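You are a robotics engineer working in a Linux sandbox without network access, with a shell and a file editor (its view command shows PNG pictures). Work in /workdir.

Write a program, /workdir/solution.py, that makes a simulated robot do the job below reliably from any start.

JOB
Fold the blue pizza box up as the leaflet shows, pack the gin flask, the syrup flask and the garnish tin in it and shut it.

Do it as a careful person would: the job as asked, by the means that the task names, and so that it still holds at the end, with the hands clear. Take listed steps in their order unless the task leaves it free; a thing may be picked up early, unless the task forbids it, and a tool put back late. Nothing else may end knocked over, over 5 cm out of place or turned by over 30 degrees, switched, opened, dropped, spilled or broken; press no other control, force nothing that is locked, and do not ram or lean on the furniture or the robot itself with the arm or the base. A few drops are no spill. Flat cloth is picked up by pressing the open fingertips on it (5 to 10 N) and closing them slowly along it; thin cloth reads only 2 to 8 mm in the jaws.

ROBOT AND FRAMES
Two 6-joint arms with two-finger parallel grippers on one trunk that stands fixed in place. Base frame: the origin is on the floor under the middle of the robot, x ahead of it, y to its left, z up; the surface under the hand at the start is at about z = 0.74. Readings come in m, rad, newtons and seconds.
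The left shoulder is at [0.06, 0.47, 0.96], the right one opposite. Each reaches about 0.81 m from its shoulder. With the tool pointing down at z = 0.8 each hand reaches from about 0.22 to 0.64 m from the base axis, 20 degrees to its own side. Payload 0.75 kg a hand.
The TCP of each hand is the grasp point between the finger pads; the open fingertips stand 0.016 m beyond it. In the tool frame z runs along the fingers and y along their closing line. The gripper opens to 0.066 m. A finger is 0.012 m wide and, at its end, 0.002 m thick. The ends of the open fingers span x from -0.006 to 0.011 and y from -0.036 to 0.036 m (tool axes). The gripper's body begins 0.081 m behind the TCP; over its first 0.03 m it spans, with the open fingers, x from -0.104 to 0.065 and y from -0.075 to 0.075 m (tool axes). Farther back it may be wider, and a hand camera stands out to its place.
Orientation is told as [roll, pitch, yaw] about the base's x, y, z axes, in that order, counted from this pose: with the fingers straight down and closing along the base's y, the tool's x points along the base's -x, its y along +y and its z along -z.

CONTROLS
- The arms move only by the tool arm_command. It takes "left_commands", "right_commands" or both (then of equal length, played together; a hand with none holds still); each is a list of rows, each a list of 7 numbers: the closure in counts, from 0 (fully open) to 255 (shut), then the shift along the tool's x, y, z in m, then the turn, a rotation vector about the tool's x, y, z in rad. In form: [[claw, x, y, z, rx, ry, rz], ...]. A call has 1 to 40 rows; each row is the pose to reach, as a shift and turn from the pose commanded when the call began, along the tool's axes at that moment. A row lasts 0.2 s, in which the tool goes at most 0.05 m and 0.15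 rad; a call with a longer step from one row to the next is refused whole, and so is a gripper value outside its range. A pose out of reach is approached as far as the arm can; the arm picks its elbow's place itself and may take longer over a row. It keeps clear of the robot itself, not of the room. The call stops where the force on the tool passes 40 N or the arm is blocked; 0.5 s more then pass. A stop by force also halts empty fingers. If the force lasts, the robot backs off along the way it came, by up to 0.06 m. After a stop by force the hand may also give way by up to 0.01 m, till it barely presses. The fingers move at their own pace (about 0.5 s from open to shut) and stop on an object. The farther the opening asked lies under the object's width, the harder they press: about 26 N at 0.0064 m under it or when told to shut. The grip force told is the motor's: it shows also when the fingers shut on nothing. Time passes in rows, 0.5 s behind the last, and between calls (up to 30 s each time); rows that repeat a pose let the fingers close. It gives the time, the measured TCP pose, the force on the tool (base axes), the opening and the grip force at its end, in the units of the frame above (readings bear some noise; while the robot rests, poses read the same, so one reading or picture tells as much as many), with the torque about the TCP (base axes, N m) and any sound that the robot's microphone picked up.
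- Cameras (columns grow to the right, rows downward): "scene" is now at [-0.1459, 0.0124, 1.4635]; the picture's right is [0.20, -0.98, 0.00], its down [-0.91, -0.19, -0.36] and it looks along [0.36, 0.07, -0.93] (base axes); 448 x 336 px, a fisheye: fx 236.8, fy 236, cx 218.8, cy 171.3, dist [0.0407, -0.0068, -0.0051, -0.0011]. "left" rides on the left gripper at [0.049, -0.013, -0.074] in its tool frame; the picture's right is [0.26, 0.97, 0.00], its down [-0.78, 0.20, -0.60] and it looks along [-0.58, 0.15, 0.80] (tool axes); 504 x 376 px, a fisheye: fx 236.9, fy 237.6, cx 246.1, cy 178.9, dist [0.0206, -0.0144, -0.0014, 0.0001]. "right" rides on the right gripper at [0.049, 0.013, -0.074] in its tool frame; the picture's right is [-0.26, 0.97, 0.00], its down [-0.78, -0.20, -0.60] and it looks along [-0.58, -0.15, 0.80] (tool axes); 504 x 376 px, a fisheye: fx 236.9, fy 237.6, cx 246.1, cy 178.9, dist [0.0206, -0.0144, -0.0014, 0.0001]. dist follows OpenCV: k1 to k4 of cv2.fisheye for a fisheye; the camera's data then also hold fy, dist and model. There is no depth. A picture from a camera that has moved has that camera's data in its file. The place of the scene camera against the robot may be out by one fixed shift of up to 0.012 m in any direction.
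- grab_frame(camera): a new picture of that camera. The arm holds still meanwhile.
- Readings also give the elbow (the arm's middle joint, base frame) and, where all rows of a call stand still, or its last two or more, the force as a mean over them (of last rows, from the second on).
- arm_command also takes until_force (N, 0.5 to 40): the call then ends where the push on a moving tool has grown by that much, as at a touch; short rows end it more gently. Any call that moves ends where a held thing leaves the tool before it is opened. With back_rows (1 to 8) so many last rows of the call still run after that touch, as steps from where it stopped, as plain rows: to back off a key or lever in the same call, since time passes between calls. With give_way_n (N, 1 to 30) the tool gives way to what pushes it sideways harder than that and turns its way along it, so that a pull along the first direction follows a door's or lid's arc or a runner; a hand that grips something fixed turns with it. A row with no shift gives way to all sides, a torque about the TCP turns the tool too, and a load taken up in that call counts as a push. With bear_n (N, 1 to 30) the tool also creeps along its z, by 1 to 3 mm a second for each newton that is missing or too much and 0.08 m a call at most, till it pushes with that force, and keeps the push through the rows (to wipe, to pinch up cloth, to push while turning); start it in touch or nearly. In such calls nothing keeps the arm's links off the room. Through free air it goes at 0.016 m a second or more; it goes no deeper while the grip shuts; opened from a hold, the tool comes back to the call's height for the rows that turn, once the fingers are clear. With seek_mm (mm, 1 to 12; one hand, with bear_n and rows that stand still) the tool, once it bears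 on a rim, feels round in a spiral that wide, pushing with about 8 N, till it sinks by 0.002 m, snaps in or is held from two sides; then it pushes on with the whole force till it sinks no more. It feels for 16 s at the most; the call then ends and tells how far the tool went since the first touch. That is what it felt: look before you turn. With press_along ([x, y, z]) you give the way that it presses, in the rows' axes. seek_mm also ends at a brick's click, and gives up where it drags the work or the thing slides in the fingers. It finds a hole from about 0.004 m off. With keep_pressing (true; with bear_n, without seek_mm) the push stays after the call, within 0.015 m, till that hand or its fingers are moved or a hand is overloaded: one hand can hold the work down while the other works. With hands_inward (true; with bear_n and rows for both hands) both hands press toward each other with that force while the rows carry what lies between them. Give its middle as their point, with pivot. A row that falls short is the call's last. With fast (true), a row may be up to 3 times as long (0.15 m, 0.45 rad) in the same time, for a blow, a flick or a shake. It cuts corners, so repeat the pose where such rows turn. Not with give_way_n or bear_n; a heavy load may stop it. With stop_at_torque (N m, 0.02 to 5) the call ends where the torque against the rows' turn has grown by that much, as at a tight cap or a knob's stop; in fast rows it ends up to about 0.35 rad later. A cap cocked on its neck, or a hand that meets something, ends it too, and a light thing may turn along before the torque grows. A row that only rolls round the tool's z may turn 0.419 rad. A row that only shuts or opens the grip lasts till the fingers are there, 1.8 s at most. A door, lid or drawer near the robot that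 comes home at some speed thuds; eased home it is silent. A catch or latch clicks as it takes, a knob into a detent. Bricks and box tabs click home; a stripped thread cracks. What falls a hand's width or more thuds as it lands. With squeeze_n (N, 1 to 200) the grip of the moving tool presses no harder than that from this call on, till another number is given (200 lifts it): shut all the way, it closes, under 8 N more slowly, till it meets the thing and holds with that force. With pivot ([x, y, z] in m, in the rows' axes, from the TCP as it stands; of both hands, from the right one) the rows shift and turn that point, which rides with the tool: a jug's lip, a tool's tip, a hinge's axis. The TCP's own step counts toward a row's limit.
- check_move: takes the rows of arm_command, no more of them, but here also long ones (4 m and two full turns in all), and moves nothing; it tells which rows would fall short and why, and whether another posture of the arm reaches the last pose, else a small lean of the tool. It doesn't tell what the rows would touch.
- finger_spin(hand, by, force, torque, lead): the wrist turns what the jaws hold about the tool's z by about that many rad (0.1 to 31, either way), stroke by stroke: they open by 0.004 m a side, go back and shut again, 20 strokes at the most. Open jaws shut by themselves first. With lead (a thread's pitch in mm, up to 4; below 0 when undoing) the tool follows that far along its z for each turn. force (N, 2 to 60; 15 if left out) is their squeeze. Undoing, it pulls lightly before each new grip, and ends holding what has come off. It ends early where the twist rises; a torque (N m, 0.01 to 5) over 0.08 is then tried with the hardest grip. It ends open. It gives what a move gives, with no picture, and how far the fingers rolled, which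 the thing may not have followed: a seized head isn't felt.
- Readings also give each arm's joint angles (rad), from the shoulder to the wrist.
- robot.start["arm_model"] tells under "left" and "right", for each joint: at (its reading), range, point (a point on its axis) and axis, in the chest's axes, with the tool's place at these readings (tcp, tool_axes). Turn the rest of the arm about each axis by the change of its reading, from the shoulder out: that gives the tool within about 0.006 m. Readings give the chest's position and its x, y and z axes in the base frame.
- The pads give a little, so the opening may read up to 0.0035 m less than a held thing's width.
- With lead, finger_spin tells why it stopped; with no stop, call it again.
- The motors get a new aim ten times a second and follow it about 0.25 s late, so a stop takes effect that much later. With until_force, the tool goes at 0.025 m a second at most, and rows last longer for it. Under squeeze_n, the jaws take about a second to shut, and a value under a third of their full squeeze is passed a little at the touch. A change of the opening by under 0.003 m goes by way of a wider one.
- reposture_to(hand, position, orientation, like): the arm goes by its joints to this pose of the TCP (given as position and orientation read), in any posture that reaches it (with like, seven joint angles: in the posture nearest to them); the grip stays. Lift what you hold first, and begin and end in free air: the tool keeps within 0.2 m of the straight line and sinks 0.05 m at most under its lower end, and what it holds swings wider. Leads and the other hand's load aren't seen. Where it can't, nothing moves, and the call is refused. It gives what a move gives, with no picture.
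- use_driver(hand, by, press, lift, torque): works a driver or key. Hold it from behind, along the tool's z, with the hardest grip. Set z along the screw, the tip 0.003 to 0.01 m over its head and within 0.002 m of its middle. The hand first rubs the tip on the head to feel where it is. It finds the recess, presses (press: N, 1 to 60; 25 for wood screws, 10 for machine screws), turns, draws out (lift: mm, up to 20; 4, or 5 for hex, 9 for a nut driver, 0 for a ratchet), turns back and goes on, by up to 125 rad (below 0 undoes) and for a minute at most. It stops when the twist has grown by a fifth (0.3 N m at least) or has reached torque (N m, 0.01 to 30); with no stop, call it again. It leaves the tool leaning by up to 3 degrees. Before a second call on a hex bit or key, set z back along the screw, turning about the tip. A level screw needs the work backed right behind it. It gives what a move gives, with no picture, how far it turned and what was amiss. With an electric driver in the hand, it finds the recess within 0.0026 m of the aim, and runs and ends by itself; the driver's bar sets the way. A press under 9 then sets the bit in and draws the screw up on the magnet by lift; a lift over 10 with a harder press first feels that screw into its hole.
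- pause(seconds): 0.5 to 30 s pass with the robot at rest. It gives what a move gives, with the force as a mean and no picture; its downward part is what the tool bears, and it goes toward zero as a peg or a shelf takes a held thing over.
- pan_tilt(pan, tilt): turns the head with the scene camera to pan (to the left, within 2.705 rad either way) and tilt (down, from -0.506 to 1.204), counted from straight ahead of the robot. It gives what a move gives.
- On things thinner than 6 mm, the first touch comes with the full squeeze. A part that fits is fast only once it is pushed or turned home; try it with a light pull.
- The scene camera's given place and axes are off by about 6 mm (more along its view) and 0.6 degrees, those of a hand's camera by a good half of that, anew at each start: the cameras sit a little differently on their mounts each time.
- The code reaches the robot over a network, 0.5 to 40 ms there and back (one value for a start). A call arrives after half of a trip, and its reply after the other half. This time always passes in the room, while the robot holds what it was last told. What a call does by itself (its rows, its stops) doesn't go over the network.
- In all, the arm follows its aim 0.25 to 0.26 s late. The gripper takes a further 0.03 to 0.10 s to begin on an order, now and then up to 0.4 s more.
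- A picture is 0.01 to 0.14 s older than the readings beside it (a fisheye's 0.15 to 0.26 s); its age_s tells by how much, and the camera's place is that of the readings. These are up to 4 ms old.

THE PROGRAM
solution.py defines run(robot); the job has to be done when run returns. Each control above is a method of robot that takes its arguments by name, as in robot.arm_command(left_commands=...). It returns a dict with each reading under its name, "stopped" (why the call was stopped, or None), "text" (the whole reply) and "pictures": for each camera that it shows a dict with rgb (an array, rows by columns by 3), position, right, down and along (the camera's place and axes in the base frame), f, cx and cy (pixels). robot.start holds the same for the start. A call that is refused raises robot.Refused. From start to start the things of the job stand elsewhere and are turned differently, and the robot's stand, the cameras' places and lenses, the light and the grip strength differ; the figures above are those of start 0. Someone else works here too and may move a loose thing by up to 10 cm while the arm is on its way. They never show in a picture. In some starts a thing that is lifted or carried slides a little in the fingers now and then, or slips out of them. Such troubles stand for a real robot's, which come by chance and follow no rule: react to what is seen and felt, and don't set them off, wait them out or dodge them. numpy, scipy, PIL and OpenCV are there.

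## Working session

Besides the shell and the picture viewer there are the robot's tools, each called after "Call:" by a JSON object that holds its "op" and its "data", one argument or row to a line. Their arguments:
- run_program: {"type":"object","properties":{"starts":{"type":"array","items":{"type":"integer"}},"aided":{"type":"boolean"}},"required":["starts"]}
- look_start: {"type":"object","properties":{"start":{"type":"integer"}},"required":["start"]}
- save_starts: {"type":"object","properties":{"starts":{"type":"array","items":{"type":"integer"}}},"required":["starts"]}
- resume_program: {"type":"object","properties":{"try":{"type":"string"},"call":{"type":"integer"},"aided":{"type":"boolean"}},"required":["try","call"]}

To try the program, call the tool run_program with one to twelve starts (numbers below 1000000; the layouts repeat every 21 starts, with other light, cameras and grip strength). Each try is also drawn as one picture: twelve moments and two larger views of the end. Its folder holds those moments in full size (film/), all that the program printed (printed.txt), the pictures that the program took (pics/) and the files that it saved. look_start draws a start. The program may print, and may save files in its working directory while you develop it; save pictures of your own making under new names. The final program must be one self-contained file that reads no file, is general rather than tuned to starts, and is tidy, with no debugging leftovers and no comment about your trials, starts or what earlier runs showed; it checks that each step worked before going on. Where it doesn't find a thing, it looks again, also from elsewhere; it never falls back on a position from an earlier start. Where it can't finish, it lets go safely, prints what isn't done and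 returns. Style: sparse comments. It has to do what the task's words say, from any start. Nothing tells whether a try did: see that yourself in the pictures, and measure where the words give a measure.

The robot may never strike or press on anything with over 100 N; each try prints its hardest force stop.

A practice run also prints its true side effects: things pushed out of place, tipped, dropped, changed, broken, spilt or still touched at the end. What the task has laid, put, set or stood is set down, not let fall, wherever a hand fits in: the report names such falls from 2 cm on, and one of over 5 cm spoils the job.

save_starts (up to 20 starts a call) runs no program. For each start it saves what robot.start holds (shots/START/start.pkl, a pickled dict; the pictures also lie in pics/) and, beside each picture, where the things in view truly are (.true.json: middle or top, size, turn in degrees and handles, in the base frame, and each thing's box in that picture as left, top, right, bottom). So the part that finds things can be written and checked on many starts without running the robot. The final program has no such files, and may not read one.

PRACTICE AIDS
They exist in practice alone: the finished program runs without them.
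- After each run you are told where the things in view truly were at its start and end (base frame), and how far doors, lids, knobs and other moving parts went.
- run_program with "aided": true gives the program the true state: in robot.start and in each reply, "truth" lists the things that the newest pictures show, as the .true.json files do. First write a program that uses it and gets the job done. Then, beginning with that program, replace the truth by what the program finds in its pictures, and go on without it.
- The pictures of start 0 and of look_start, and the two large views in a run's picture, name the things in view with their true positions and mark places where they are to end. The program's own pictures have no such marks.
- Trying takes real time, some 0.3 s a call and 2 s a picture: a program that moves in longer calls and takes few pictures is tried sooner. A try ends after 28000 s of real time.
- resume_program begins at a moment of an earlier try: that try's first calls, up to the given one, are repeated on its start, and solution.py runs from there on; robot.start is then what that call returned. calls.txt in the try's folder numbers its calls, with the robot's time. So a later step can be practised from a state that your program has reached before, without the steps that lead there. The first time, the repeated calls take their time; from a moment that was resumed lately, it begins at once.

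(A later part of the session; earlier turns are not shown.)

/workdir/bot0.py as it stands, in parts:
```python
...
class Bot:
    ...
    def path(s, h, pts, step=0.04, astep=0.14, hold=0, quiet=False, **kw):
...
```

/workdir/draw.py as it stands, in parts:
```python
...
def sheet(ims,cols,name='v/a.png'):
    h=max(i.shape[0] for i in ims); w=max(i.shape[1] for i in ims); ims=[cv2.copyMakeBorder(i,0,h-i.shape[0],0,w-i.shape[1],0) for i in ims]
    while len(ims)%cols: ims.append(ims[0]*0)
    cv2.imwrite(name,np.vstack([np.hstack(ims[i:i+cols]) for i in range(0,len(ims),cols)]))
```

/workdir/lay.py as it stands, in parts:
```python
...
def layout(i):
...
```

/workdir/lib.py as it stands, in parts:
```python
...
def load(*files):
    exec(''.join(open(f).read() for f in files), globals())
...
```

```bash
cd /workdir && cat dev.py mk.py dry.py lib.py draw.py lay.py
```

```text
import pickle, base64
np.set_printoptions(suppress=True, linewidth=200, precision=1)
LOG = []
import builtins
def print(*a, **k):
    with open('out.txt', 'a') as f: builtins.print(*a, file=f, **k)
NAMES = {'left side': ('side', 1), 'right side': ('side', -1), 'front wall': 'front', 'wall top': 'top', 'inner wall': 'inner', 'back wall': 'back', 'lid': 'lid', 'lid flap': 'flap',
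         'left lid wing': ('wing', 1), 'right lid wing': ('wing', -1), 'left front ear': ('ear', 1, 1), 'left back ear': ('ear', 1, -1), 'right front ear': ('ear', -1, 1), 'right back ear': ('ear', -1, -1)}
def short(k): return k if isinstance(k, str) else k[0][0] + ''.join('+' if s > 0 else '-' for s in k[1:])
class Rig:
    def __init__(s, robot):
        s.robot = robot; s.last = robot.start; s.true = {}; s.trueB = None; s.calls = 0; s.things = {}; s.told = {}; s.note(s.last, 0)
        s.left, s.right = Arm(s, 'left'), Arm(s, 'right')
        if STATE:
            st = pickle.loads(base64.b64decode(STATE))
            for h in SIDE: vars(getattr(s, h)).update(st.pop(h))
            vars(s).update(st)
        else:
            for a in (s.left, s.right):
                a.sent = pose(a.sent[:3, 3] + [0, 0, 0.003], R0)
                a.mount = fit_mount(a.h, [s.last['pictures'][a.h]])[0]
    def mark(s, name):
        st = {k: v for k, v in vars(s).items() if k not in ('robot', 'last', 'left', 'right')}
        for h in SIDE: st[h] = {k: v for k, v in vars(getattr(s, h)).items() if k != 'rig'}
        pickle.dump(st, open('cp_%s.pkl' % name, 'wb')); print('--', name, 'call', s.calls, 't %.0f' % s.last['t'])
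    def note(s, r, n=1):
        s.calls += n
        for t in r.get('truth', []):
            n = t['name'].replace('blue pizza box ', ''); s.things[n] = t
            if 'now' in t and n in NAMES: s.true[NAMES[n]] = D(t['now'])
            if n == 'blue pizza box': s.trueB = pose([*t['centre'][:2], 0.74], Rz(D(t['yaw'] - 180))); s.tb = (*t['centre'], (t['yaw']) % 360 - 180, t['tilt'])
        LOG.append(dict(r={a: b for a, b in r.items() if a not in ('scene', 'left', 'right', 'arm_model')}, last={a: b for a, b in s.last.items() if a not in ('text', 'pictures', 'truth', 'scene', 'left', 'right', 'arm_model')}, true=dict(s.true), trueB=s.trueB, call=s.calls, mount={h: getattr(s, h).mount for h in SIDE if hasattr(s, h)}))
    def send(s, **kw):
        s.last = s.robot.arm_command(**kw); s.note(s.last)
        if s.last['stopped']: print('   STOP', s.calls, s.last['stopped'])
        for l in s.last['text'].split('\n'):
            if l and not l.startswith(('t:', 'left_', 'right_', 'left joints', 'right joints', 'chest', 'head', 'stop')): print('   TEXT', s.calls, l[:200])
        return s.last
    def frame(s, c):
        r = s.robot.grab_frame(camera=c); s.note(r); return r['pictures'][c]
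    def pause(s, t):
        s.last = s.robot.pause(seconds=t); s.note(s.last)
    def head(s, pan, tilt):
        s.last = s.robot.pan_tilt(pan=pan, tilt=tilt); s.note(s.last)
    def tell(s, what, a=None):
        x = ''
        if a is not None: x = 'tip %s op %.0f f %.1f F %s' % (apply(np.linalg.inv(s.trueB) @ a.read(), a.spot) * 1000, a.opening() * 1000, s.last[a.h + '_grasp_force'], np.round(s.last[a.h + '_contact_force']).astype(int))
        now = {k: round(math.degrees(v), 1 if abs(v) < 0.1 else None) for k, v in s.true.items()}; now['box'] = s.tb
        print('#%d' % s.calls, what, x, ' '.join('%s=%s' % (short(k), v) for k, v in now.items() if (v != s.told.get(k) if k == 'box' else abs(v - s.told.get(k, 0)) > 0.25))); s.told = now
def run(robot):
    g = Rig(robot)
    try:
        names = [n for n, _ in STAGES]
        for name, f in STAGES[names.index(FROM) if STATE else 0:]:
            g.mark(name)
            if name == UNTIL: break
            f(g)
    except Failed as e: print('FAILED', e)
    finally: pickle.dump(LOG, open('log.pkl', 'wb'))
def hand(tip, R, y=0.0):
    return pose(np.array(tip) / 1000 - R @ [0.0035, y / 1000, 0.016], R)
def aim(yaw, roll=0, pitch=0):
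    # closing line (tool y) along box heading yaw; roll lifts the +y finger; pitch leans the body to tool +x
    return Rz(D(yaw - 90)) @ R0 @ Rx(-D(roll)) @ Ry(-D(pitch))
def locate(g, a, B=None, free=None):
    cam = a.look(); B0 = g.trueB if B is None else B
    Bh, ang, good, sure = fit_box(cam, B0, g.true, free, spread=(0.008, 0.008, 0.002, 0.03, 0.03, 0.03), about=a.read()[:3, 3])
    T = np.linalg.inv(Bh) @ a.read()
    print('  fit', g.calls, good, 'corr', (apply(Bh, T[:3, 3]) - apply(B0, T[:3, 3])) * 1000, np.degrees(logR(Bh[:3, :3] @ B0[:3, :3].T)))
    return Bh if np.linalg.norm(apply(Bh, T[:3, 3]) - apply(B0, T[:3, 3])) < 0.011 else B0
# usage: mk.py [UNTIL] [RUN FROM]
import sys,base64,pickle,os
a=sys.argv[1:]; until=a[0] if a else ''; st='';fr=''
if len(a)>1:
    import glob
    d=glob.glob(f'runs/{a[1]}*')[0]; b=open(f'{d}/cp_{a[2]}.pkl','rb').read(); st=base64.b64encode(b).decode(); fr=a[2]; print('resume',d,'call',pickle.loads(b)['calls'])
open('solution.py','w').write(''.join(open(f).read() for f in ('kin.py','cam.py','model.py','arm.py','dev.py','e.py')+(('x.py',) if os.environ.get('X') else ()))+f'\nSTATE, FROM, UNTIL = {st!r}, {fr!r}, {until!r}\n')
# usage: dry.py x y yaw stage... : reach check without the robot
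import sys,pickle,traceback
src=''.join(open(f).read() for f in ('kin.py','cam.py','model.py','arm.py','dev.py','e.py'))+"\nSTATE=FROM=UNTIL=''\n"
exec(src)
print=builtins.print
class Mock:
    def __init__(s):
        s.start=pickle.load(open('shots/12/start.pkl','rb')); s.start.pop('truth',None); s.r=dict(s.start); s.T={h:pose(s.r[h+'_position'],rpy2R(s.r[h+'_orientation'])) for h in SIDE}; s.r['text']=''; s.r['stopped']=None
    def arm_command(s,**kw):
        for h in SIDE:
            if h+'_commands' in kw:
                a=getattr(g,h); T=pose(*fk(h,a.q)); s.r[h+'_position']=T[:3,3]; s.r[h+'_orientation']=Rot.from_matrix(T[:3,:3]@R0).as_euler('xyz'); s.r[h+'_opening']=OPEN*(1-a.grip/255)
                W=T[:3,3]-T[:3,2]*L3; far[h]=max(far[h],np.linalg.norm(W-shoulder(h))); qs[h].append(a.q)
                s.r['t']+=.2*len(kw[h+'_commands'])+.5
        return dict(s.r)
    def pause(s,seconds): return dict(s.r)
def locate(g,a,*r,**k): return g.trueB
g=Rig(Mock()); x,y,w=map(float,sys.argv[1:4]); g.trueB=pose([x,y,TABLE],Rz(D(w))); g.tb=(0,0,0,w); Arm.look=lambda a:0; g.tell=g.frame=lambda *a:0
g.true={k:0. for k in PANELS}; g.true['side',1]=g.true['side',-1]=D(83)
g.true['back']=D(36)
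g.things={'lid':{'centre':[0,0,0.7415+0.1427*math.sin(D(34))]}}
import os
exec(os.environ.get('SET',''))
g.true['front']=D(48 if 'roll' in sys.argv else 16)
np.set_printoptions(precision=2)
if 'roll' in sys.argv: press(g,g.right,-10,-20,aim(0,0,-33)) if (far:={h:0 for h in SIDE}) and (qs:={h:[] for h in SIDE}) else 0
for n,f in STAGES:
    if n in sys.argv[4:]:
        far={h:0 for h in SIDE}; qs={h:[] for h in SIDE}
        try: f(g); print(n,'ok',end=' ')
        except Failed as e: print(n,e,[l.lineno for l in traceback.extract_tb(e.__traceback__)],[src.split('\n')[l.lineno-1].strip()[:80] for l in traceback.extract_tb(e.__traceback__) if l.filename=='<string>'][1:3])
        for h in SIDE:
            if qs[h]: print('\n  ',h,'%.3f'%far[h],np.min(qs[h],0),np.max(qs[h],0),end='')
        print()
import pickle,glob,sys,time,builtins
def load(*files):
    exec(''.join(open(f).read() for f in files), globals())
def log(run): return pickle.load(open(glob.glob(f'runs/{run}*/log.pkl')[0],'rb'))
def overlay(cam,prisms,frames,edges=None,K=1.0,text='',rot=True,prior=None):
    im=(255*(cam.rgb[...,::-1]/255.)**.8).astype(np.uint8); im=cv2.resize(im,None,fx=K,fy=K,interpolation=cv2.INTER_CUBIC)
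    for fr,col in ((prior,(255,0,255)),(frames,(0,255,255))):
        if fr is None: continue
        P=np.vstack([apply(fr[p.part],p.marks) for p in prisms]); uv=cam.project(P); ok=cast(cam,prisms,fr,uv)[0]>np.linalg.norm(P-cam.p,axis=1)-.008
        for u in uv[ok]:
            u=np.rint((u+.5)*K-.5).astype(int)
            if 0<=u[0]<im.shape[1] and 0<=u[1]<im.shape[0]: im[u[1],u[0]]=col
    if edges is not None:
        for u,f,s in zip(edges.uv,edges.found,edges.shown):
            if s: cv2.circle(im,tuple(np.rint((u+.5)*K-.5).astype(int).tolist()),1,(0,255,0) if f else (0,0,255),-1)
    if rot: im=cv2.rotate(im,cv2.ROTATE_180)
    cv2.putText(im,text,(3,14),0,.45,(0,255,255),1); return im
def sheet(ims,cols,name='v/a.png'):
    h=max(i.shape[0] for i in ims); w=max(i.shape[1] for i in ims); ims=[cv2.copyMakeBorder(i,0,h-i.shape[0],0,w-i.shape[1],0) for i in ims]
    while len(ims)%cols: ims.append(ims[0]*0)
    cv2.imwrite(name,np.vstack([np.hstack(ims[i:i+cols]) for i in range(0,len(ims),cols)]))
import pickle,glob,json,numpy as np
def layout(i):
    L=pickle.load(open(glob.glob(f'runs/00[67]_start{i}/log.pkl')[0],'rb')); T={}
    for f in glob.glob(f'shots/{i}/pics/*.true.json'):
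        j=json.load(open(f))
        for t in (j if isinstance(j,list) else j['things']): T[t['name']]=t
    for e in L:
        for t in e.get('r',e).get('truth') or []: T[t['name']]=t
    P=[p for e in L for h,p in (e.get('r',e).get('pictures') or {}).items() if h=='scene']
    return T,P
if __name__=='__main__':
  for i in range(20):
    T,P=layout(i); b=T['blue pizza box']
    f=lambda n:'-' if n not in T else '%3.0f %4.0f %4.0f'%(T[n]['centre'][0]*1000,T[n]['centre'][1]*1000,T[n]['yaw'])
    print('%2d box %3.0f %4.0f %3.0f | gin'%(i,b['centre'][0]*1000,b['centre'][1]*1000,b['yaw']%360-180),f('gin flask'),'| syr',f('syrup flask'),'| tin',f('garnish tin')[:8],'| leaf',f('leaflet'))
  print(T['gin flask'],T['garnish tin'],[n for n in T if 'pizza' not in n])
```

```bash
cd /workdir && python3 lay.py; cat t2.py t.py; cat runs/069*/out.txt | cut -c1-220 | head -120
```

```text
 0 box 417 -132 -37 | gin 437  146   98 | syr 529  156 -178 | tin 310  158 | leaf -
 1 box 417 -133  17 | gin 307  113   31 | syr 411  203 -164 | tin 555  180 | leaf -
 2 box 329 -241  -8 | gin 393  144  102 | syr 372   36   99 | tin 528   18 | leaf -
 3 box 352 -120  -6 | gin 299  174   25 | syr 469  218 -167 | tin 309  311 | leaf 643 -186  -92
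 4 box 473 -176  19 | gin 304  150 -132 | syr 417   61  -45 | tin 536  184 | leaf -
 5 box 405 -280 -21 | gin 436   19   70 | syr 577   44 -108 | tin 573  -47 | leaf -
 6 box 345 -154  29 | gin 403  104  162 | syr 566  -17 -108 | tin 490  144 | leaf -
 7 box 445  -97  13 | gin 304  135  140 | syr 336  238   76 | tin 448  203 | leaf -
 8 box 457 -306 -10 | gin 511  -29   49 | syr 479   99    2 | tin 308  -48 | leaf -
 9 box 389 -175 -22 | gin 474  203 -139 | syr 467   75    1 | tin 337  147 | leaf -
10 box 330 -143  -5 | gin 379  106   73 | syr 369  230   65 | tin 486  151 | leaf -
11 box 444 -298  -3 | gin 377   82   84 | syr 424  -12  -96 | tin 594   79 | leaf -
12 box 321 -162 -10 | gin 354  230   14 | syr 596  126   80 | tin 452  112 | leaf -
13 box 391 -181 -14 | gin 504   51   31 | syr 320  194  -33 | tin 415  150 | leaf -
14 box 260 -151   1 | gin 426  145  151 | syr 318  132 -113 | tin 373  241 | leaf 653 -206 -100
15 box 363 -332  -6 | gin 411  114  103 | syr 588  -61 -165 | tin 412  -70 | leaf -
16 box 457 -233   0 | gin 314  -10  -29 | syr 356  116   93 | tin 570  121 | leaf -
17 box 370 -305  29 | gin 338  -16 -109 | syr 527  112   76 | tin 449   31 | leaf 734 -270  -95
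18 box 359 -283 -37 | gin 335  -41   72 | syr 375  103  160 | tin 591  -45 | leaf 721 -311  -97
19 box 441 -203  12 | gin 455  112 -111 | syr 427  247 -171 | tin 605  120 | leaf -
{'name': 'gin flask', 'centre': [0.455, 0.112, 0.751], 'size': [0.04, 0.093, 0.022], 'yaw': -111.0, 'tilt': 0, 'foot_top_z': [0.74, 0.762]} {'name': 'garnish tin', 'centre': [0.605, 0.12, 0.752], 'size': [0.048, 0.048, 0.024], 'yaw': -20.0, 'tilt': 0, 'foot_top_z': [0.74, 0.764]} ['gin flask', 'syrup flask', 'garnish tin', 'siphon spout']
import lib; lib.load('kin.py','cam.py','model.py','arm.py','see.py','draw.py'); from lib import *
from lay import layout
np.set_printoptions(precision=0,suppress=True)
ims=[]; yaw=lambda T: math.degrees(math.atan2(T[1,0],T[0,0])); wrap=lambda a:(a+180)%360-180
for i in range(20):
    T,P=layout(i); cam=Cam(P[-1]); cam.view=clear_view(cam,'scene'); t0=time.time()
    ss=[Sight(cam,B,{},{},(.008,.008,.05),(0,)*6,B[:3,3],gap=3,reaches=(12,6)) for B in find_box(cam,planar(.42,-.1,0),{},(range(-90,90,6),range(90,270,6)),.35)]
    s=max(ss,key=lambda s:s.found); b=T['blue pizza box']; d=s.B[:3,3]-b['centre']
    top=table_top(cam); leaf=leaflet(cam,top&~paint(box_shapes(s.B,{}),.02)); it=find_items(cam,top&~leaf)
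    print('%2d'%i,[x.found for x in ss],s.shown,d[:2]*1000,'%.1f'%wrap(yaw(s.B)-b['yaw']+180),*['| %s %s %.0f'%(n[:3],(v[:2,3]-T[n]['centre'][:2]-d[:2])*1000,wrap(yaw(v)-T[n]['yaw'])*('tin' not in n)) for n,v in sorted(it.items())],'| foot %.2f'%(GRID[leaf][:,0].min()-d[0]),'edge %.3f'%(GRID[top&(GRID[...,0]<.5)][:,1].max()-d[1]))
    cam=Cam(pickle.load(open(f'shots/{i}/start.pkl','rb'))['pictures']['left']); cam.view=clear_view(cam,'left')
    for n,v in it.items():
        u=cam.project(v[:3,3])
        if not (40<u[0]<460 and 40<u[1]<330) or not cam.view[int(u[1]),int(u[0])] or i%2: continue
        X,e=fit_item(cam,n,v); im=overlay(cam,SOLIDS[n.split()[1]],{0:X},None,2,rot=False); u=cam.project(X[:3,3]+[0,0,.012])*2
        im=cv2.getRectSubPix(im,(190,190),tuple(np.float32(u).tolist())); cv2.putText(im,'%d %d/%d'%(i,e.found.sum(),e.shown.sum()),(3,14),0,.45,(255,0,0),1); ims.append(im)
for e in log('063'):
    p=e['r'].get('pictures',{}).get('left')
    if p is None or e['call']<297: continue
    cam=Cam(p); C=pose(e['last']['left_position'],rpy2R(e['last']['left_orientation']))@e['mount']['left']; cam.p,cam.R=C[:3,3],C[:3,:3]; cam.view=clear_view(cam,'left',e['last']['left_opening'])
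    for t in e['r'].get('truth',[]):
        if t['name'] in ITEMS and t['centre'][2]<.76 and np.linalg.norm(np.array(t['centre'])-cam.p)<.2:
          try:
            X,ed=fit_item(cam,t['name'],planar(*t['centre'][:2],D(t['yaw']))); im=overlay(cam,SOLIDS[t['name'].split()[1]],{0:X},ed,1,rot=False); u=cam.project(X[:3,3]+[0,0,.012])
            im=cv2.getRectSubPix(im,(190,190),tuple(np.float32(u).tolist())); cv2.putText(im,'%d %d/%d %s'%(e['call'],ed.found.sum(),ed.shown.sum(),(X[:2,3]-t['centre'][:2])*1000),(3,14),0,.4,(255,255,0),1); ims.append(im)
          except Failed as x: print(x)
sheet(ims,8)
import lib; lib.load('kin.py','cam.py','model.py','arm.py','see.py','draw.py'); from lib import *
np.set_printoptions(precision=1,suppress=True)
L=log(sys.argv[1]); ims=[]
for e in L:
    for h,p in e['r'].get('pictures',{}).items():
        if h=='scene' or not e['mount'] or (len(sys.argv)>2 and str(e['call']) not in sys.argv[2:]): continue
        cam=Cam(p); T=pose(e['last'][h+'_position'],rpy2R(e['last'][h+'_orientation'])); C=T@e['mount'][h]; cam.p,cam.R=C[:3,3],C[:3,:3]; cam.view=clear_view(cam,h)
        ang={k:math.degrees(v) for k,v in e['true'].items()}; t0=time.time(); ang.update({('ear',s,u):89 for s in (1,-1) for u in (1,-1)} if ang.get('inner',0)>80 else {})
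        free={k:(8 if k[0]=='ear' else 4) for k,v in ang.items() if abs(v)>5}
        s=Sight(cam,e['trueB'],ang,free,(.004,.004,.02),(.005,.005,.004,.03,.03,.03),T[:3,3])
        X=np.linalg.inv(s.B)@T
        print(e['call'],h,'%d/%d odd %.0f'%(s.found,s.shown,s.odd),'corr',(apply(s.B,X[:3,3])-apply(e['trueB'],X[:3,3]))*1000,np.degrees(logR(s.B[:3,:3]@e['trueB'][:3,:3].T)),'+-',s.doubt*1000,' '.join('%s%+.0f'%(k if isinstance(k,str) else k[0][0]+''.join('+-'[u<0] for u in k[1:])+':',s.angles[k]-ang[k]) for k in free if s.spread[k]<.6*free[k]),'%.2fs'%(time.time()-t0))
        ims.append(overlay(cam,BOX,{k:s.B@F for k,F in panel_frames(s.angles).items()},s.edges,.8,str(e['call'])))
sheet(ims[:12],4)
-- flatten call 369 t 693
#379 under tip [   4.1 -286.7  126.8] op 66 f 0.0 F [11 -4 -8] 
#382 narrow tip [   2.  -292.   127.8] op 34 f 0.2 F [-9  1  5] box=(0.359, -0.02, 0.741, 0.0, 0)
#385 20 tip [   3.4 -276.5  121.4] op 34 f 0.4 F [ 8 -4 -6] lid=-1.0 flap=95
#388 35 tip [   3.3 -265.   114.2] op 34 f 0.8 F [11 -4 -6] lid=-0.4 flap=123
#391 50 tip [   2.1 -253.5  105.6] op 34 f 1.3 F [ 5 -1 -2] back=36 lid=-1.3 flap=135 box=(0.359, -0.019, 0.741, 0.0, 0)
#395 flat tip [   1.8 -255.   102.5] op 10 f 4.6 F [-4 -1  5] back=34 flap=168 box=(0.359, -0.02, 0.741, 0.0, 0)
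#400 open tip [   6.4 -258.5   99. ] op 66 f 0.1 F [-2  0 -9] back=33 flap=104
#404 rest tip [   3.1 -328.4  139.6] op 66 f 0.1 F [-1  2 -8] lid=-1.4
-- lift call 404 t 733
t0 32.39074274415685
#415 stopper tip [ 27.7 101.9  35.8] op 66 f 0.0 F [ 8 -3 -3] inner=98 top=81 box=(0.359, -0.022, 0.741, 0.0, 0)
#419 under tip [  58.7 -250.5   78.7] op 66 f 0.0 F [ 6 -1  3] back=34
#421 85 tip [  60.8 -122.5  169. ] op 66 f 0.1 F [-16  -7   4] back=79 e+-=89 e--=89 lid=4.3
#423 128 tip [ 63.1 -27.2 148.5] op 66 f 0.5 F [-20 -12   3] back=90 e+-=90 e--=90 lid=33
#426 free  lid=34
#433 ready tip [ 63.2 -26.  147.3] op 66 f 0.1 F [-5 -4  3] 
-- tuck call 433 t 779
off [ 0.1  8.3 -5.3]
#441 beside tip [-65.8 -45.2 141.2] op 66 f 0.1 F [ 2 -4  6] lid=36
#447 both tip [-49.2 -51.7 143.1] op 66 f 0.1 F [-7 15 -1] lid=33 w-=58 box=(0.364, -0.018, 0.741, -1.0, 0)
#447  tip [ 45.  -31.2 144.4] op 66 f 0.2 F [19 10 -4] 
#453 squeezed tip [-23.5 -53.7 144.1] op 66 f 0.5 F [-13  11   1] lid=32 w+=113 w-=112 box=(0.368, -0.014, 0.742, 0.0, 0)
#453  tip [ 10.8 -35.1 146.3] op 66 f 1.1 F [24  8 -5] 
#457 132 tip [-22.3 -41.9 135.3] op 66 f 0.2 F [  3 -19   0] lid=40 w+=114 w-=115 box=(0.368, -0.014, 0.741, 0.0, 0)
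#461 143 tip [-21.9 -28.1 120.4] op 66 f 0.4 F [  1 -18   0] back=89 lid=54 w-=119 flap=103
#467 let go tip [ 39.   -8.  119.7] op 66 f 0.1 F [-15  -9   2] back=90 lid=52 w+=88 w-=89 box=(0.371, -0.013, 0.741, -1.0, 0)
-- shut call 467 t 803
#473 160 tip [45.4 12.1 86.4] op 66 f 1.0 F [-11  -9   5] lid=71 box=(0.377, -0.008, 0.741, 1.0, 0)
#476 171 tip [45.1 16.4 63.5] op 66 f 0.2 F [-8 -9  6] lid=83 w-=88 box=(0.378, -0.007, 0.741, 1.0, 0)
#479 pressed tip [50.2 22.2 57.3] op 66 f 0.8 F [-17 -16  20] lid=86 flap=100
#482 shut  flap=101
#486 later  
-- end call 486 t 853
```

View /workdir/start0/pics/000_scene.png

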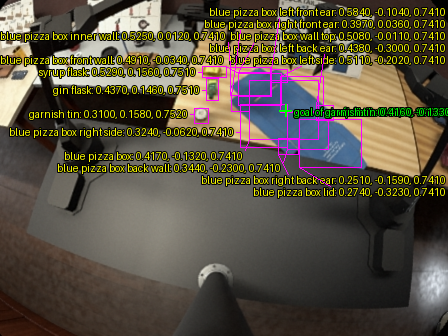

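```bash
cd /workdir && ls runs | tr '\n' ' '; cat runs/052*/out.txt | cut -c1-170 | grep -v TEXT | head -150
```

```text
002_start6 003_start0 004_start0 005_start1 006_start0 006_start1 006_start2 006_start3 006_start4 006_start5 006_start6 006_start7 006_start8 006_start9 007_start10 007_start11 007_start12 007_start13 007_start14 007_start15 007_start16 007_start17 007_start18 007_start19 008_start3 009_start0 009_start1 009_start3 010_start3 011_start3 012_start3 013_start3 014_start3 015_start3 016_start3 017_start3 018_start3 019_start3 020_start3 021_start3 022_start3 023_start3 024_start3 025_start3 026_start3 027_start3 028_start12 029_start3 030_start10 031_start10 032_start10 033_start10 034_start10 035_start10 036_start12 037_start12 038_start12 039_start12 040_start12 041_start12 042_start12 043_start12 044_start12 045_start12 046_start12 047_start12 048_start12 049_start12 050_start12 051_start12 052_start12 053_start12 054_start12 055_start12 056_start12 057_start12 058_start12 059_start12 060_start12 061_start12 062_start12 063_start12 064_start12 065_start12 066_start12 067_start12 068_start12 069_start12 -- far call 10 t 13
#19 press tip [-43.9  -1.7   3.9] op 66 f 0.1 F [ 4 -7 12] 
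  fit 26 180 corr [-0.8  2.  -0.2] [-1.5 -1.2 -1.1]
#28 touch dz 0.3 tip [141.4 -20.3   1.4] op 61 f 2.6 F [20  3 -2] 
#29 roll tip [142.3 -20.2  -0.6] op 61 f 2.6 F [-10 -13  10] s+=0.7 box=(0.353, -0.14, 0.741, -12.0, 0)
#30 off tip [147.1 -17.2   0.2] op 60 f 0.1 F [14 11 -3] 
#31 touch dz 0.3 tip [141.6 -16.8   0.3] op 62 f 4.6 F [24  9 -2] 
#32 roll tip [141.5 -18.9  -0.6] op 61 f 2.0 F [ -9 -13  10] s+=1.4
#33 off tip [147.8 -16.   -0. ] op 60 f 0.1 F [14 12 -2] box=(0.352, -0.14, 0.741, -12.0, 0)
#34 load tip [141.7 -15.6  -0. ] op 62 f 4.7 F [26 10 -5] 
#35 2 +2 tip [141.3 -17.3   0.9] op 62 f 4.8 F [ -8 -12   2] s+=2.6 box=(0.351, -0.14, 0.741, -12.0, 0)
#36 6 +2 tip [141.1 -18.    3.5] op 62 f 4.4 F [-11 -14   2] s+=6
#37 12 +3 tip [140.2 -18.2   8. ] op 62 f 5.0 F [-11 -14   0] s+=11
#38 20 +3 tip [139.4 -18.8  13.4] op 62 f 4.5 F [ 28   7 -10] s+=18 box=(0.35, -0.14, 0.741, -12.0, 0)
#39 32 +4 tip [135.1 -19.   23.7] op 62 f 4.5 F [29  7 -6] s+=30
#40 45 +2 tip [129.9 -18.1  32.6] op 61 f 3.5 F [25  8 -5] s+=42
#41 75 tip [112.4 -16.3  45.9] op 61 f 2.9 F [21  7  0] s+=67
#43 over 155 142 tip [ 62.1 -38.2  27.9] op 28 f 1.4 F [ 9  4 15] s+=140 e++=-8 e+-=-8
#44 over 161 147 tip [ 60.1 -38.   24.5] op 28 f 0.7 F [ 7  2 19] s+=145 e++=-23 e+-=-23
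#45 over 167 150 tip [ 59.6 -37.8  22.6] op 28 f 0.8 F [ 6  2 21] s+=148 e++=-32 e+-=-32
#46 over 173 160 tip [ 55.9 -37.6  16.2] op 28 f 0.3 F [ 4  2 19] s+=159 e++=-70 e+-=-70
#48 held 160 tip [ 55.9 -37.5  16.4] op 28 f 0.2 F [3 1 9] e++=-73 e+-=-73
#49 back tip [100.4 -40.8  33.7] op 28 f 0.0 F [-13  -9   2] s+=95 e++=-41 e+-=-41
  fit 52 113 corr [-11.4  15.6   0.3] [-2.7 -2.8  1.1]
#52 rest  
-- shift call 54 t 90
  fit 57 164 corr [-0.3  1.1 -0.2] [-1.3 -1.4 -0.8]
#59 pinched tip [ 91.  -51.1  22.3] op 2 f 33.0 F [3 2 6] s+=91 box=(0.351, -0.135, 0.741, -12.0, 0)
#60 moved tip [ 92.1 -51.5  23.2] op 2 f 33.0 F [-18 -12   4] s+=90 back=0.7 e--=0.7 box=(0.415, -0.113, 0.743, -8.0, 1)
#68 press tip [-106.6   18.3    1.5] op 5 f 0.2 F [-1  0 10] back=0.0 box=(0.416, -0.113, 0.742, -8.0, 0)
#69 tilted tip [ 61.3 -49.3 145. ] op 2 f 33.2 F [15 14 -3] front=1.5 s+=71 s-=41 back=13 box=(0.392, -0.11, 0.803, -9.0, 41)
#70 held tip [ 61.3 -49.2 145.9] op 2 f 33.1 F [12  8 -3] box=(0.391, -0.11, 0.803, -9.0, 42)
#75 lowered tip [ 91.4 -52.2  22.7] op 2 f 32.8 F [-17 -11   3] front=0.9 s+=90 s-=18 back=0.4 box=(0.414, -0.114, 0.742, -7.0, 0)
#77 shifted  back=-0.0
-- near call 77 t 129
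#87 press tip [ 8.4 12.9  3.5] op 66 f 0.7 F [-4  4 13] w-=1.4 box=(0.414, -0.113, 0.741, -7.0, 0)
  fit 90 107 corr [ 0.1  2.7 -0.1] [-0.5 -0.9 -1.3]
#91 touch tip [-138.2  -16.5    4.7] op 60 f 1.9 F [3 9 0] 
#92 50 tip [-125.3  -19.    26.9] op 60 f 1.6 F [ -5  -1 -13] s-=47 box=(0.414, -0.113, 0.742, -7.0, 0)
#93 75 tip [-104.8  -19.7   39. ] op 60 f 2.3 F [-15 -13   2] s-=75 box=(0.414, -0.113, 0.741, -7.0, 0)
#95 over 155 146 tip [-60.4 -42.8  26. ] op 30 f 4.3 F [-19 -10  18] front=0.2 s-=143 e-+=-16 e--=-16 box=(0.415, -0.113, 0.741, -7.0, 0)
#96 over 161 154 tip [-57.5 -42.5  21.4] op 30 f 3.6 F [-14  -7  15] s-=151 e-+=-45 e--=-45
#97 over 164 160 tip [-55.8 -42.7  17.7] op 29 f 3.2 F [-14  -7  12] s-=158 e-+=-67 e--=-67
#99 held 159 tip [-56.3 -41.6  18.2] op 29 f 2.3 F [-6  3  2] s-=157 box=(0.415, -0.113, 0.741, -6.0, 0)
#100 back tip [-100.4  -41.5   36.6] op 28 f 0.1 F [10 11 -6] s-=142 e-+=-38 e--=-38
  fit 103 157 corr [-0.1  4.7 -0.2] [-1.3 -0.  -1. ]
#103 rest  
-- shift2 call 105 t 188
  fit 109 125 corr [-10.9  12.1  -1. ] [-2.7 -2.9  1.2]
#111 pinched tip [ 92.2 -54.1  20.4] op 2 f 33.1 F [-8 -5  5] s+=89 s-=93 box=(0.411, -0.11, 0.742, -5.0, 0)
#112 moved tip [ 92.5 -52.8  20.8] op 2 f 33.2 F [3 2 2] box=(0.358, -0.125, 0.742, 0.0, 0)
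#114 shifted  
-- ears call 114 t 207
#122 press tip [ -0.1 181.9   1.5] op 66 f 0.0 F [-5  2  6] box=(0.359, -0.127, 0.742, 0.0, 0)
  fit 125 145 corr [-1.8  4.  -0.8] [-1.  -1.4 -1.4]
#127 pinched tip [ 98.  124.4  28.9] op 2 f 32.6 F [-18 -20   2] inner=0.3 s+=90 e++=-15 back=-0.3
#128 ear tip [74.5 72.9 31.1] op 2 f 32.8 F [18 24 -5] front=-2.3 inner=1.1 top=0.6 s+=89 e++=139 back=0.5 box=(0.362, -0.13, 0.742, 2.0, 1)
#132 rest  front=-0.1 inner=0.1 top=0.1 e++=83 back=-0.2 box=(0.359, -0.13, 0.742, 1.0, 0)
  fit 135 72 corr [ 1.2  1.6 -0.2] [-0.5 -1.6 -1. ]
#137 pinched tip [-98.  121.1  31. ] op 2 f 32.7 F [-3 -5  3] front=-1.0 inner=0.7 s-=91 e-+=-15 back=0.2 box=(0.36, -0.13, 0.742, 1.0, 0)
#138 ear tip [-76.   72.3  34.9] op 2 f 32.7 F [11 18 -7] front=-4.3 inner=1.7 top=0.9 s-=87 e-+=145 lid=0.4 box=(0.366, -0.13, 0.745, 3.0, 1)
#142 rest  front=-1.0 inner=0.3 top=0.5 s-=89 e-+=86 lid=0.1 box=(0.367, -0.131, 0.742, 3.0, 0)
  fit 145 104 corr [ 2.   0.2 -1. ] [-1.8 -0.3  1.5]
#147 pinched tip [ 102.4 -125.    31.4] op 2 f 32.7 F [15  8 -1] s+=90 e+-=-18 e--=-37 box=(0.366, -0.131, 0.742, 3.0, 0)
#148 ear tip [ 72.1 -65.3  31.6] op 2 f 32.8 F [-14  -7   1] front=-0.5 back=-0.4 e+-=142 box=(0.367, -0.132, 0.742, 3.0, 0)
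#152 rest  front=0.0 inner=0.0 top=-0.0 e+-=85 box=(0.369, -0.132, 0.742, 4.0, 0)
  fit 155 88 corr [0.5 1.1 0.4] [-1.  -0.5 -1. ]
#157 pinched tip [ -98.9 -121.3   35.7] op 2 f 32.9 F [-8 -8  1] front=-0.4 inner=0.4 s-=90 e--=-15 box=(0.371, -0.133, 0.742, 4.0, 0)
#158 ear tip [-73.  -66.8  35.4] op 2 f 33.2 F [3 2 2] front=-1.3 top=0.5 e--=145 box=(0.37, -0.133, 0.742, 4.0, 0)
#162 rest  front=-1.0 e--=87
-- crack call 163 t 343
  fit 166 110 corr [-9.8  3.7 -2.1] [-1.9 -2.5  1.2]
#168 pinched tip [ 92.  -58.5  22.9] op 2 f 33.1 F [4 1 7] front=-0.0 s+=91 e--=86 box=(0.36, -0.135, 0.741, 5.0, 0)
#176 press tip [ -0.4 111.2   2.5] op 3 f 0.1 F [ 1 -3 11] s+=92
#177 tilted tip [ 95.  -35.3 104.7] op 2 f 33.2 F [-14 -22  -2] front=32 s+=89 e++=84 back=-2.4 box=(0.358, -0.12, 0.793, 5.0, 32)
#178 held tip [ 93.7 -36.2 105.8] op 2 f 33.5 F [ -8 -15   0] front=33 s+=90 e++=85 box=(0.359, -0.119, 0.794, 6.0, 33)
#181 lowered tip [ 91.6 -58.5  25.5] op 2 f 33.5 F [4 4 6] front=15 s+=91 e++=84 back=-1.0 box=(0.36, -0.134, 0.743, 6.0, 1)
#185 cracked  back=-0.2 box=(0.36, -0.134, 0.742, 6.0, 0)
-- raise call 185 t 383
#193 press tip [ -7.2 -21.    4. ] op 66 f 0.0 F [ 6  4 10] back=0.1 box=(0.361, -0.133, 0.741, 6.0, 0)
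  fit 196 64 corr [-1.8 -3.7 -0.5] [0.2 0.1 1.5]
#197 touch tip [-14.7 188.5  13.7] op 60 f 0.9 F [-6 10  6] box=(0.36, -0.133, 0.741, 6.0, 0)
#198 50 tip [-14.2 155.5  65.9] op 60 f 1.2 F [-9 17  1] front=43 inner=7 top=8 s+=89 s-=89 e++=86 box=(0.36, -0.134, 0.741, 6.0, 0)
#199 92 tip [-14.3 100.3  87.7] op 28 f 0.6 F [-13  25  -1] front=89 inner=6 top=7 e++=90 e-+=90
#202 rest  front=43 inner=1.0 top=0.8 e++=86 e-+=86
-- roll call 202 t 418
  fit 205 34 corr [-3.7 -2.5 -0.2] [ 0.   0.9 -0.6]
#206 at tip [-23.7 178.   48.2] op 66 f 0.0 F [-7 11  3] 
#207 up tip [-24.3  96.9  84.2] op 66 f 0.0 F [-8 14  3] front=85 inner=3.0 top=3.5 s+=88 e++=89 e-+=89
#208 top tip [-25.1  74.3  78.1] op 66 f 0.0 F [-7 15  7] front=90 inner=12 top=21 e++=90 e-+=90
#209 top tip [-25.7  65.4  54.1] op 66 f 0.0 F [-4  8  9] front=87 inner=11 top=80 e++=89 e-+=89
#210 held tip [-25.9  65.8  51.8] op 66 f 0.1 F [-2  4  7] front=86 inner=9 top=88 s+=89
#211 inner 0 tip [-25.9  55.7  47.6] op 46 f 0.1 F [-9 17  4] front=90 inner=6 top=90 s+=90 s-=90 e++=90 e-+=90
#212 inner 20 tip [-26.1  54.4  39.1] op 44 f 0.1 F [-8 18  7] inner=12 top=98
#213 inner 40 tip [-27.5  56.   29.7] op 38 f 1.6 F [-8 15  6] inner=28
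   STOP 214 stopped in row 4 (left hand): the held thing left the tool; the commanded pose is now the measured one
#215 inner 60 tip [-27.6  64.8  24.1] op 28 f 5.2 F [-2  5  4] front=89 inner=48 top=97 box=(0.36, -0.132, 0.741, 6.0, 0)
#216 inner 80 tip [-27.2  74.6  22.7] op 18 f 18.6 F [-11  20   3] inner=63 box=(0.359, -0.132, 0.741, 5.0, 0)
#217 inner 90 tip [-27.1  78.5  23.4] op 18 f 33.2 F [-9 16  2] top=96 back=0.4 box=(0.359, -0.132, 0.742, 5.0, 0)
#218 squeezed tip [-27.1  77.8  23.4] op 18 f 32.6 F [-8 14  3] inner=64 box=(0.359, -0.131, 0.742, 5.0, 0)
#219 open tip [-26.2  73.8  23.7] op 30 f 0.9 F [-12  20   4] front=88 inner=51 top=92 back=0.0 e+-=82 e--=84 box=(0.358, -0.125, 0.741, 5.0, 0)
#221 done tip [-26.9  74.9  91.6] op 66 f 0.0 F [ 10 -17  -5] front=52 inner=34 top=57 e++=87 e-+=87 e+-=81 e--=82
  fit 223 164 corr [ 0.8 -5.4 -1.1] [ 0.2 -0.7  3.4]
-- back call 223 t 455
```

```bash
cd /workdir && for r in 056 058 059 061; do echo == $r; cat runs/$r*/out.txt | cut -c1-170 | head -42; done; cat pv.py o.sh; sed -n 1,200p runs/069*/calls.txt | tail -5
```

```text
== 056
-- roll call 202 t 418
#206 dragged  front=44 box=(0.363, -0.107, 0.741, 5.0, 0)
  fit 209 34 corr [ 1.7 -4.8  0.3] [-0.7 -0.1  0.6]
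#210 at tip [-15.6 172.   51.2] op 66 f 0.0 F [-7 10  2] 
#211 up tip [-16.9  93.6  85.7] op 66 f 0.0 F [-6 13  2] front=86 inner=2.9 top=3.4 s+=88 e++=89 e-+=89
#212 top tip [-17.3  71.3  80.9] op 66 f 0.0 F [-6 16  8] front=90 inner=12 top=24 e++=90 e-+=90
#213 top tip [-17.6  61.6  55.3] op 66 f 0.0 F [-3  6  9] front=88 inner=11 top=86 s+=89 e++=89 e-+=89
#214 down 46 tip [-15.1  55.6  42.7] op 40 f 0.9 F [-6 14  9] front=89 inner=17 top=97 s+=91 s-=91 e++=90 e-+=93 box=(0.362, -0.106, 0.741, 5.0, 0)
#215 down 34 tip [-16.6  56.6  30.3] op 36 f 1.4 F [-4  9  6] inner=35 top=98 s-=92 e-+=91
   STOP 216 stopped in row 4 (left hand): the held thing left the tool; the commanded pose is now the measured one
#217 down 22 tip [-18.3  59.6  17.2] op 32 f 1.6 F [-4 11  2] inner=52 top=97 e-+=90 box=(0.362, -0.105, 0.742, 5.0, 0)
#218 down 14 tip [-15.9  64.4  14.6] op 25 f 4.0 F [-6 13  6] inner=61 box=(0.361, -0.106, 0.741, 5.0, 0)
#219 more tip [-16.3  62.   12.5] op 30 f 1.1 F [-1  1  5] inner=56 e+-=84 box=(0.361, -0.107, 0.741, 4.0, 0)
#220 more tip [-15.4  62.9  10.6] op 27 f 0.8 F [-4  6  6] inner=62 top=96 box=(0.36, -0.11, 0.741, 3.0, 0)
#221 in 77 tip [-16.7  70.   10.6] op 18 f 14.1 F [ 1 -1 -7] inner=89 top=79 back=0.5 box=(0.36, -0.108, 0.742, 3.0, 0)
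#222 in 83 tip [-16.   76.2  11. ] op 11 f 6.6 F [  8 -18  -6] front=90 inner=107 top=70
#223 in 89 tip [-16.4  80.7   9.9] op 8 f 23.3 F [ 10 -21  -7] inner=110 back=-0.1 box=(0.359, -0.106, 0.742, 3.0, 0)
#224 pushed tip [-16.2  80.9   9.6] op 8 f 23.3 F [-1  0 15] inner=109 top=71
   TEXT 225 heard: click, click
#225 seat tip [-16.5  81.3   8.3] op 10 f 26.4 F [-9 20  9] inner=101 top=79 box=(0.36, -0.108, 0.741, 2.0, 0)
#227 open tip [-16.7  80.4  16.8] op 30 f 0.0 F [ 10 -22  -6] inner=100 box=(0.359, -0.108, 0.741, 3.0, 0)
#229 done tip [-16.1  80.  108.6] op 66 f 0.1 F [ 1 -2 -7] 
  fit 231 60 corr [ 3.6 -5.8  0. ] [-0.6 -0.7  1.9]
-- back call 231 t 463
== 058
-- back call 231 t 463
  fit 236 49 corr [ 1.7 -5.  -0.1] [-1.2 -0.6  1.7]
#238 hold tip [ 5.3 84.9 29.2] op 8 f 33.0 F [-7 14  3] inner=101 top=80 back=-0.4 box=(0.359, -0.108, 0.742, 3.0, 0)
#239 moved tip [ 6.2 85.3 29.7] op 8 f 33.0 F [  9 -18  -4] lid=-0.3 box=(0.367, -0.062, 0.743, 0.0, 1)
#242 tilted tip [ 4.2 90.2 31. ] op 8 f 33.5 F [  9 -12  -4] back=-1.2 lid=-1.2 box=(0.37, -0.059, 0.774, 0.0, 19)
#243 under tip [  -0.6 -274.8   92.3] op 66 f 0.2 F [ 6 -3  3] back=-2.4 box=(0.371, -0.059, 0.775, 0.0, 19)
#246 flat tip [ 7.3 85.5 30.1] op 8 f 33.0 F [0 0 2] inner=99 top=82 s-=91 lid=12 box=(0.368, -0.064, 0.744, 0.0, 1)
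#247 40 tip [   7.4 -244.7  137.7] op 66 f 0.4 F [ 7 -2 -9] s+=90 e+-=86 lid=13 box=(0.367, -0.064, 0.744, -1.0, 1)
#248 70 tip [   9.7 -165.9  198.2] op 66 f 1.1 F [-10  -8  -2] top=81 e+-=88 lid=12 box=(0.366, -0.063, 0.742, -1.0, 0)
#249 90 tip [ 11.8 -98.6 211.7] op 66 f 0.3 F [-11 -12  -5] back=81 lid=11 box=(0.366, -0.063, 0.742, -2.0, 0)
#250 97 tip [ 11.3 -73.4 209.6] op 66 f 0.7 F [-12 -14  -4] back=88
#253 rest tip [   6.6 -341.2  201.6] op 66 f 0.1 F [-3  3 -9] back=36 e+-=86 e--=88 lid=-0.6 box=(0.366, -0.063, 0.742, -1.0, 0)
-- flaps call 253 t 506
#256 pinched tip [ 109.5 -265.3   92.9] op 2 f 33.0 F [ 6 -2  3] e+-=87 lid=-6 w+=2.4 box=(0.366, -0.063, 0.741, -1.0, 0)
#257 30 tip [ 122.1 -260.1  103.8] op 2 f 33.1 F [19 -1 -6] lid=-7 w+=30 box=(0.366, -0.063, 0.742, -1.0, 0)
#258 105 tip [ 106.7 -230.8  144.7] op 2 f 33.1 F [13  1 -4] e+-=86 lid=1.0 w+=103 box=(0.37, -0.063, 0.742, 0.0, 0)
#262 rest tip [ 132.4 -289.6  166.8] op 30 f 0.0 F [-3  1 -8] e--=87 lid=-3.4 w+=60 box=(0.368, -0.062, 0.741, -1.0, 0)
#265 pinched tip [ -97.2 -260.4   85.1] op 2 f 32.8 F [-6 -1  3] e--=88 lid=-5.5 w-=-0.5 box=(0.368, -0.062, 0.742, -1.0, 0)
#266 30 tip [-110.7 -254.7   99.2] op 4 f 32.8 F [ -2  -3 -13] top=82 e+-=87 lid=-12 w-=25 box=(0.368, -0.064, 0.745, -1.0, 2)
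#267 105 tip [-119.8 -235.4  130.2] op 2 f 33.3 F [-16  -2   0] inner=98 top=83 e--=89 lid=-47 w-=98 flap=-2.5 box=(0.371, -0.062, 0.751, -1.0, 4)
#271 rest tip [-128.6 -286.4  157.4] op 30 f 0.1 F [ -1   2 -10] inner=100 top=80 e+-=86 e--=87 lid=-26 w-=57 flap=-1.4 box=(0.369, -0.062, 0.744, -1.0, 2)
#274 pinched tip [   3.2 -333.5   41.3] op 0 f 25.3 F [ 0 -1  3] e+-=85 lid=-27 box=(0.369, -0.062, 0.744, -1.0, 1)
#275 30 tip [   4.3 -348.1   60.1] op 0 f 25.3 F [11 -4 -9] 
#276 105 tip [   3.6 -339.8  100.5] op 0 f 25.4 F [-11  -7   1] box=(0.369, -0.062, 0.743, -1.0, 1)
#280 rest tip [   1.5 -374.9  135.4] op 30 f 0.0 F [-2  2 -9] box=(0.368, -0.062, 0.743, -1.0, 1)
-- pack call 280 t 586
== 059
-- wing1 call 253 t 506
#260 forked tip [ 108.7 -253.   118.9] op 10 f 0.1 F [ 4 -2  3] box=(0.366, -0.063, 0.741, -1.0, 0)
#261 30 tip [ 108.9 -247.1  127.6] op 10 f 7.8 F [18  1 -6] lid=-1.9 w+=22 box=(0.366, -0.063, 0.742, -2.0, 0)
#262 105 tip [  78.8 -240.1  139.5] op 10 f 7.7 F [15  3 -7] w+=98 flap=-0.7 box=(0.368, -0.063, 0.742, -1.0, 0)
   STOP 264 stopped in row 8 (right hand): the held thing left the tool; the commanded pose is now the measured one
#267 rest tip [ 100.5 -284.6  176.1] op 30 f 0.0 F [-3  1 -8] e--=87 lid=-0.5 w+=56 box=(0.367, -0.063, 0.742, -1.0, 0)
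-- wing2 call 267 t 536
#274 forked tip [-108.9 -253.9  118. ] op 10 f 0.1 F [0 0 4] box=(0.367, -0.064, 0.742, -1.0, 0)
#275 30 tip [-103.8 -249.2  130.7] op 10 f 10.4 F [ -1  -4 -10] e+-=87 e--=88 lid=-4.6 w-=18 box=(0.368, -0.063, 0.742, -1.0, 0)
   STOP 276 stopped in row 13 (right hand): the held thing left the tool; the commanded pose is now the measured one
#277 105 tip [ -87.5 -250.1  132.2] op 10 f 3.6 F [-13  -1  -1] e+-=86 lid=-6 w-=98 flap=-13 box=(0.373, -0.059, 0.743, -1.0, 0)
   STOP 279 stopped in row 10 (right hand): the held thing left the tool; the commanded pose is now the measured one
#282 rest tip [-110.5 -286.6  178.6] op 30 f 0.0 F [ 0  3 -9] e--=87 lid=-1.7 w-=56 flap=-1.5 box=(0.373, -0.061, 0.743, 0.0, 1)
-- flap call 282 t 568
#288 pinched tip [  -1.3 -305.6  145. ] op 2 f 33.4 F [-1 -1  5] 
#289 30 tip [   1.7 -308.2  142.8] op 2 f 33.0 F [-1  0 -8] lid=-0.4 flap=25 box=(0.372, -0.062, 0.743, 0.0, 1)
#290 105 tip [  12.6 -303.5  101.7] op 2 f 32.9 F [-9 -8  1] e+-=85 flap=103 box=(0.37, -0.062, 0.743, -1.0, 1)
#291 144 tip [  13.4 -298.2   70.4] op 2 f 33.2 F [-9 -8  6] back=14 flap=142 box=(0.369, -0.063, 0.744, -1.0, 1)
#295 rest tip [  10.9 -299.2  222.3] op 30 f 0.1 F [-1 -2 -9] back=15 e--=86 flap=85
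-- shut call 295 t 600
FAILED the right hand cannot reach [ 0.5 -0.5  0.8]
== 061
-- flap call 282 t 568
#289 pinched tip [  -0.4 -306.2  147.8] op 2 f 32.9 F [0 0 4] lid=-1.3 flap=-1.8
#290 30 tip [   4.6 -298.3  160.9] op 2 f 33.9 F [-1  0 -7] lid=0.6 flap=24 box=(0.372, -0.062, 0.743, 0.0, 1)
#291 105 tip [  13.9 -270.   153.3] op 2 f 33.4 F [-10  -9   0] lid=1.1 flap=103 box=(0.369, -0.063, 0.743, -1.0, 1)
#292 124 tip [  15.1 -264.1  147. ] op 2 f 32.9 F [-10 -10   2] back=33 flap=122 box=(0.368, -0.064, 0.744, -1.0, 1)
#297 rest tip [  11.2 -266.9  202.4] op 30 f 0.1 F [-1 -2 -9] inner=100 lid=-0.6 flap=72 box=(0.37, -0.063, 0.743, -1.0, 1)
-- shut call 297 t 600
t0 34.341241788821414
#299 under tip [  60.7 -249.5   85.1] op 66 f 0.0 F [13 -3 -9] back=35 box=(0.37, -0.062, 0.743, -1.0, 1)
#300 85 tip [  61.3 -125.   170.3] op 66 f 0.8 F [-16  -5   4] back=79 e+-=89 e--=89 lid=4.3 box=(0.371, -0.062, 0.743, -1.0, 1)
#301 118 tip [ 61.8 -47.7 159.4] op 66 f 0.1 F [-17  -9   3] back=90 e+-=90 lid=24
#303 free  inner=98 back=59 e+-=88 e--=88 lid=9 box=(0.322, 0.037, 0.741, 20.0, 0)
#307 beside tip [-104.9  -75.2  162.1] op 3 f 0.1 F [ 1 -2  5] 
#308 squeezed tip [ -75.4 -100.8  164.3] op 3 f 0.0 F [-4 15  0] back=58 box=(0.316, 0.05, 0.741, 23.0, 0)
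#309 130 tip [-67.7 -86.4 142.2] op 3 f 0.1 F [  4 -18  -4] back=60 box=(0.314, 0.056, 0.741, 24.0, 0)
#310 144 tip [-58.2 -69.8 115.2] op 3 f 0.0 F [  1 -10   0] back=64 e--=89
#311 156 tip [-53.8 -62.8  86.6] op 3 f 0.1 F [ 0 -3  5] back=66 box=(0.313, 0.057, 0.741, 24.0, 0)
#312 let go tip [  53.6 -147.8  102.1] op 66 f 0.0 F [-21 -11   3] back=61 e--=88 box=(0.314, 0.057, 0.741, 24.0, 0)
#317 front tip [ 22.5 -31.7 104.8] op 3 f 0.1 F [-7  8  3] 
#318 flap tip [ 13.5 -53.1 103.5] op 3 f 0.1 F [-7  9  5] 
#319 flap in tip [ 15.5 -43.2  62.9] op 3 f 0.1 F [-1  1  6] 
#320 away tip [32.3 -7.4 94.4] op 3 f 0.0 F [ 8 -8 -9] 
#321 pressed tip [  57.9 -142.6   38.3] op 66 f 0.1 F [-16 -12   6] back=57
#323 shut  back=60 box=(0.313, 0.056, 0.751, 23.0, 6)
#324 later  box=(0.313, 0.056, 0.752, 23.0, 6)
-- end call 324 t 670
# usage: pv.py run scale cols call... : pictures from log.pkl by call number
import sys,glob,pickle,cv2,numpy as np
L=pickle.load(open(glob.glob(f'runs/{sys.argv[1]}*/log.pkl')[0],'rb')); K=float(sys.argv[2]); cols=int(sys.argv[3]); ims=[]
P=[(e['call'],h,p) for e in L for h,p in e['r'].get('pictures',{}).items()]
if len(sys.argv)<5: print(' '.join('%d%s'%(c,h[0]) for c,h,p in P)); sys.exit()
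for n in sys.argv[4:]:
    c,h,p=[x for x in P if x[0]==int(n)][-1]; im=np.asarray(p['rgb'])[...,::-1]
    im=(255*(im/255.)**.8).astype(np.uint8)
    if h!='scene': im=cv2.rotate(im,cv2.ROTATE_180)
    im=cv2.resize(im,(int(504*K),int(376*K)),interpolation=cv2.INTER_CUBIC); cv2.putText(im,'%d %s'%(c,h),(3,16),0,.5,(0,255,255),1); ims.append(im)
while len(ims)%cols: ims.append(ims[0]*0)
cv2.imwrite('v/a.png',np.vstack([np.hstack(ims[i:i+cols]) for i in range(0,len(ims),cols)]))
d=$(ls -d runs/*|tail -1); echo $d; sed -n "/-- ${1:-}/,\$p" $d/out.txt | grep -v "^  fit" | sed 's/F \[[^]]*\]//; s/, 0.74[0-9]//; s/  */ /g' | cut -c1-170
196 397.8 s grab_frame
197 400.1 s arm_command
198 403.0 s arm_command
199 405.9 s arm_command
200 414.4 s pause
```

```bash
cd /workdir && ls runs/069*/ runs/052*/ runs/052*/film | head -70; cat > v/s.py <<'E'
import sys; sys.path.insert(0,'.')
import lib; lib.load('kin.py','cam.py','model.py','arm.py','see.py','draw.py'); from lib import *
from lay import layout
ims=[]
for i in (0,6,14,15,17,11):
    T,P=layout(i); im=np.asarray(P[-1]['rgb'])[...,::-1].copy(); im=cv2.resize(im[30:290,40:420],None,fx=1.25,fy=1.25,interpolation=cv2.INTER_CUBIC); cv2.putText(im,str(i),(3,14),0,.5,(0,255,255),1); ims.append(im)
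sheet(ims,3)
E
python3 v/s.py
```

```text
runs/052_start12/:
calls.txt
cp_back.pkl
cp_crack.pkl
cp_ears.pkl
cp_far.pkl
cp_near.pkl
cp_raise.pkl
cp_roll.pkl
cp_shift.pkl
cp_shift2.pkl
film
film.png
log.pkl
out.txt
pics
printed.txt
solution.py

runs/052_start12/film:
00_12s.png
01_32s.png
02_56s.png
03_85s.png
04_101s.png
05_137s.png
06_162s.png
07_209s.png
08_254s.png
09_305s.png
10_390s.png
11_455s.png

runs/069_start12/:
calls.txt
cp_end.pkl
cp_flatten.pkl
cp_lift.pkl
cp_shut.pkl
cp_tuck.pkl
film
film.png
log.pkl
out.txt
pics
printed.txt
solution.py
```

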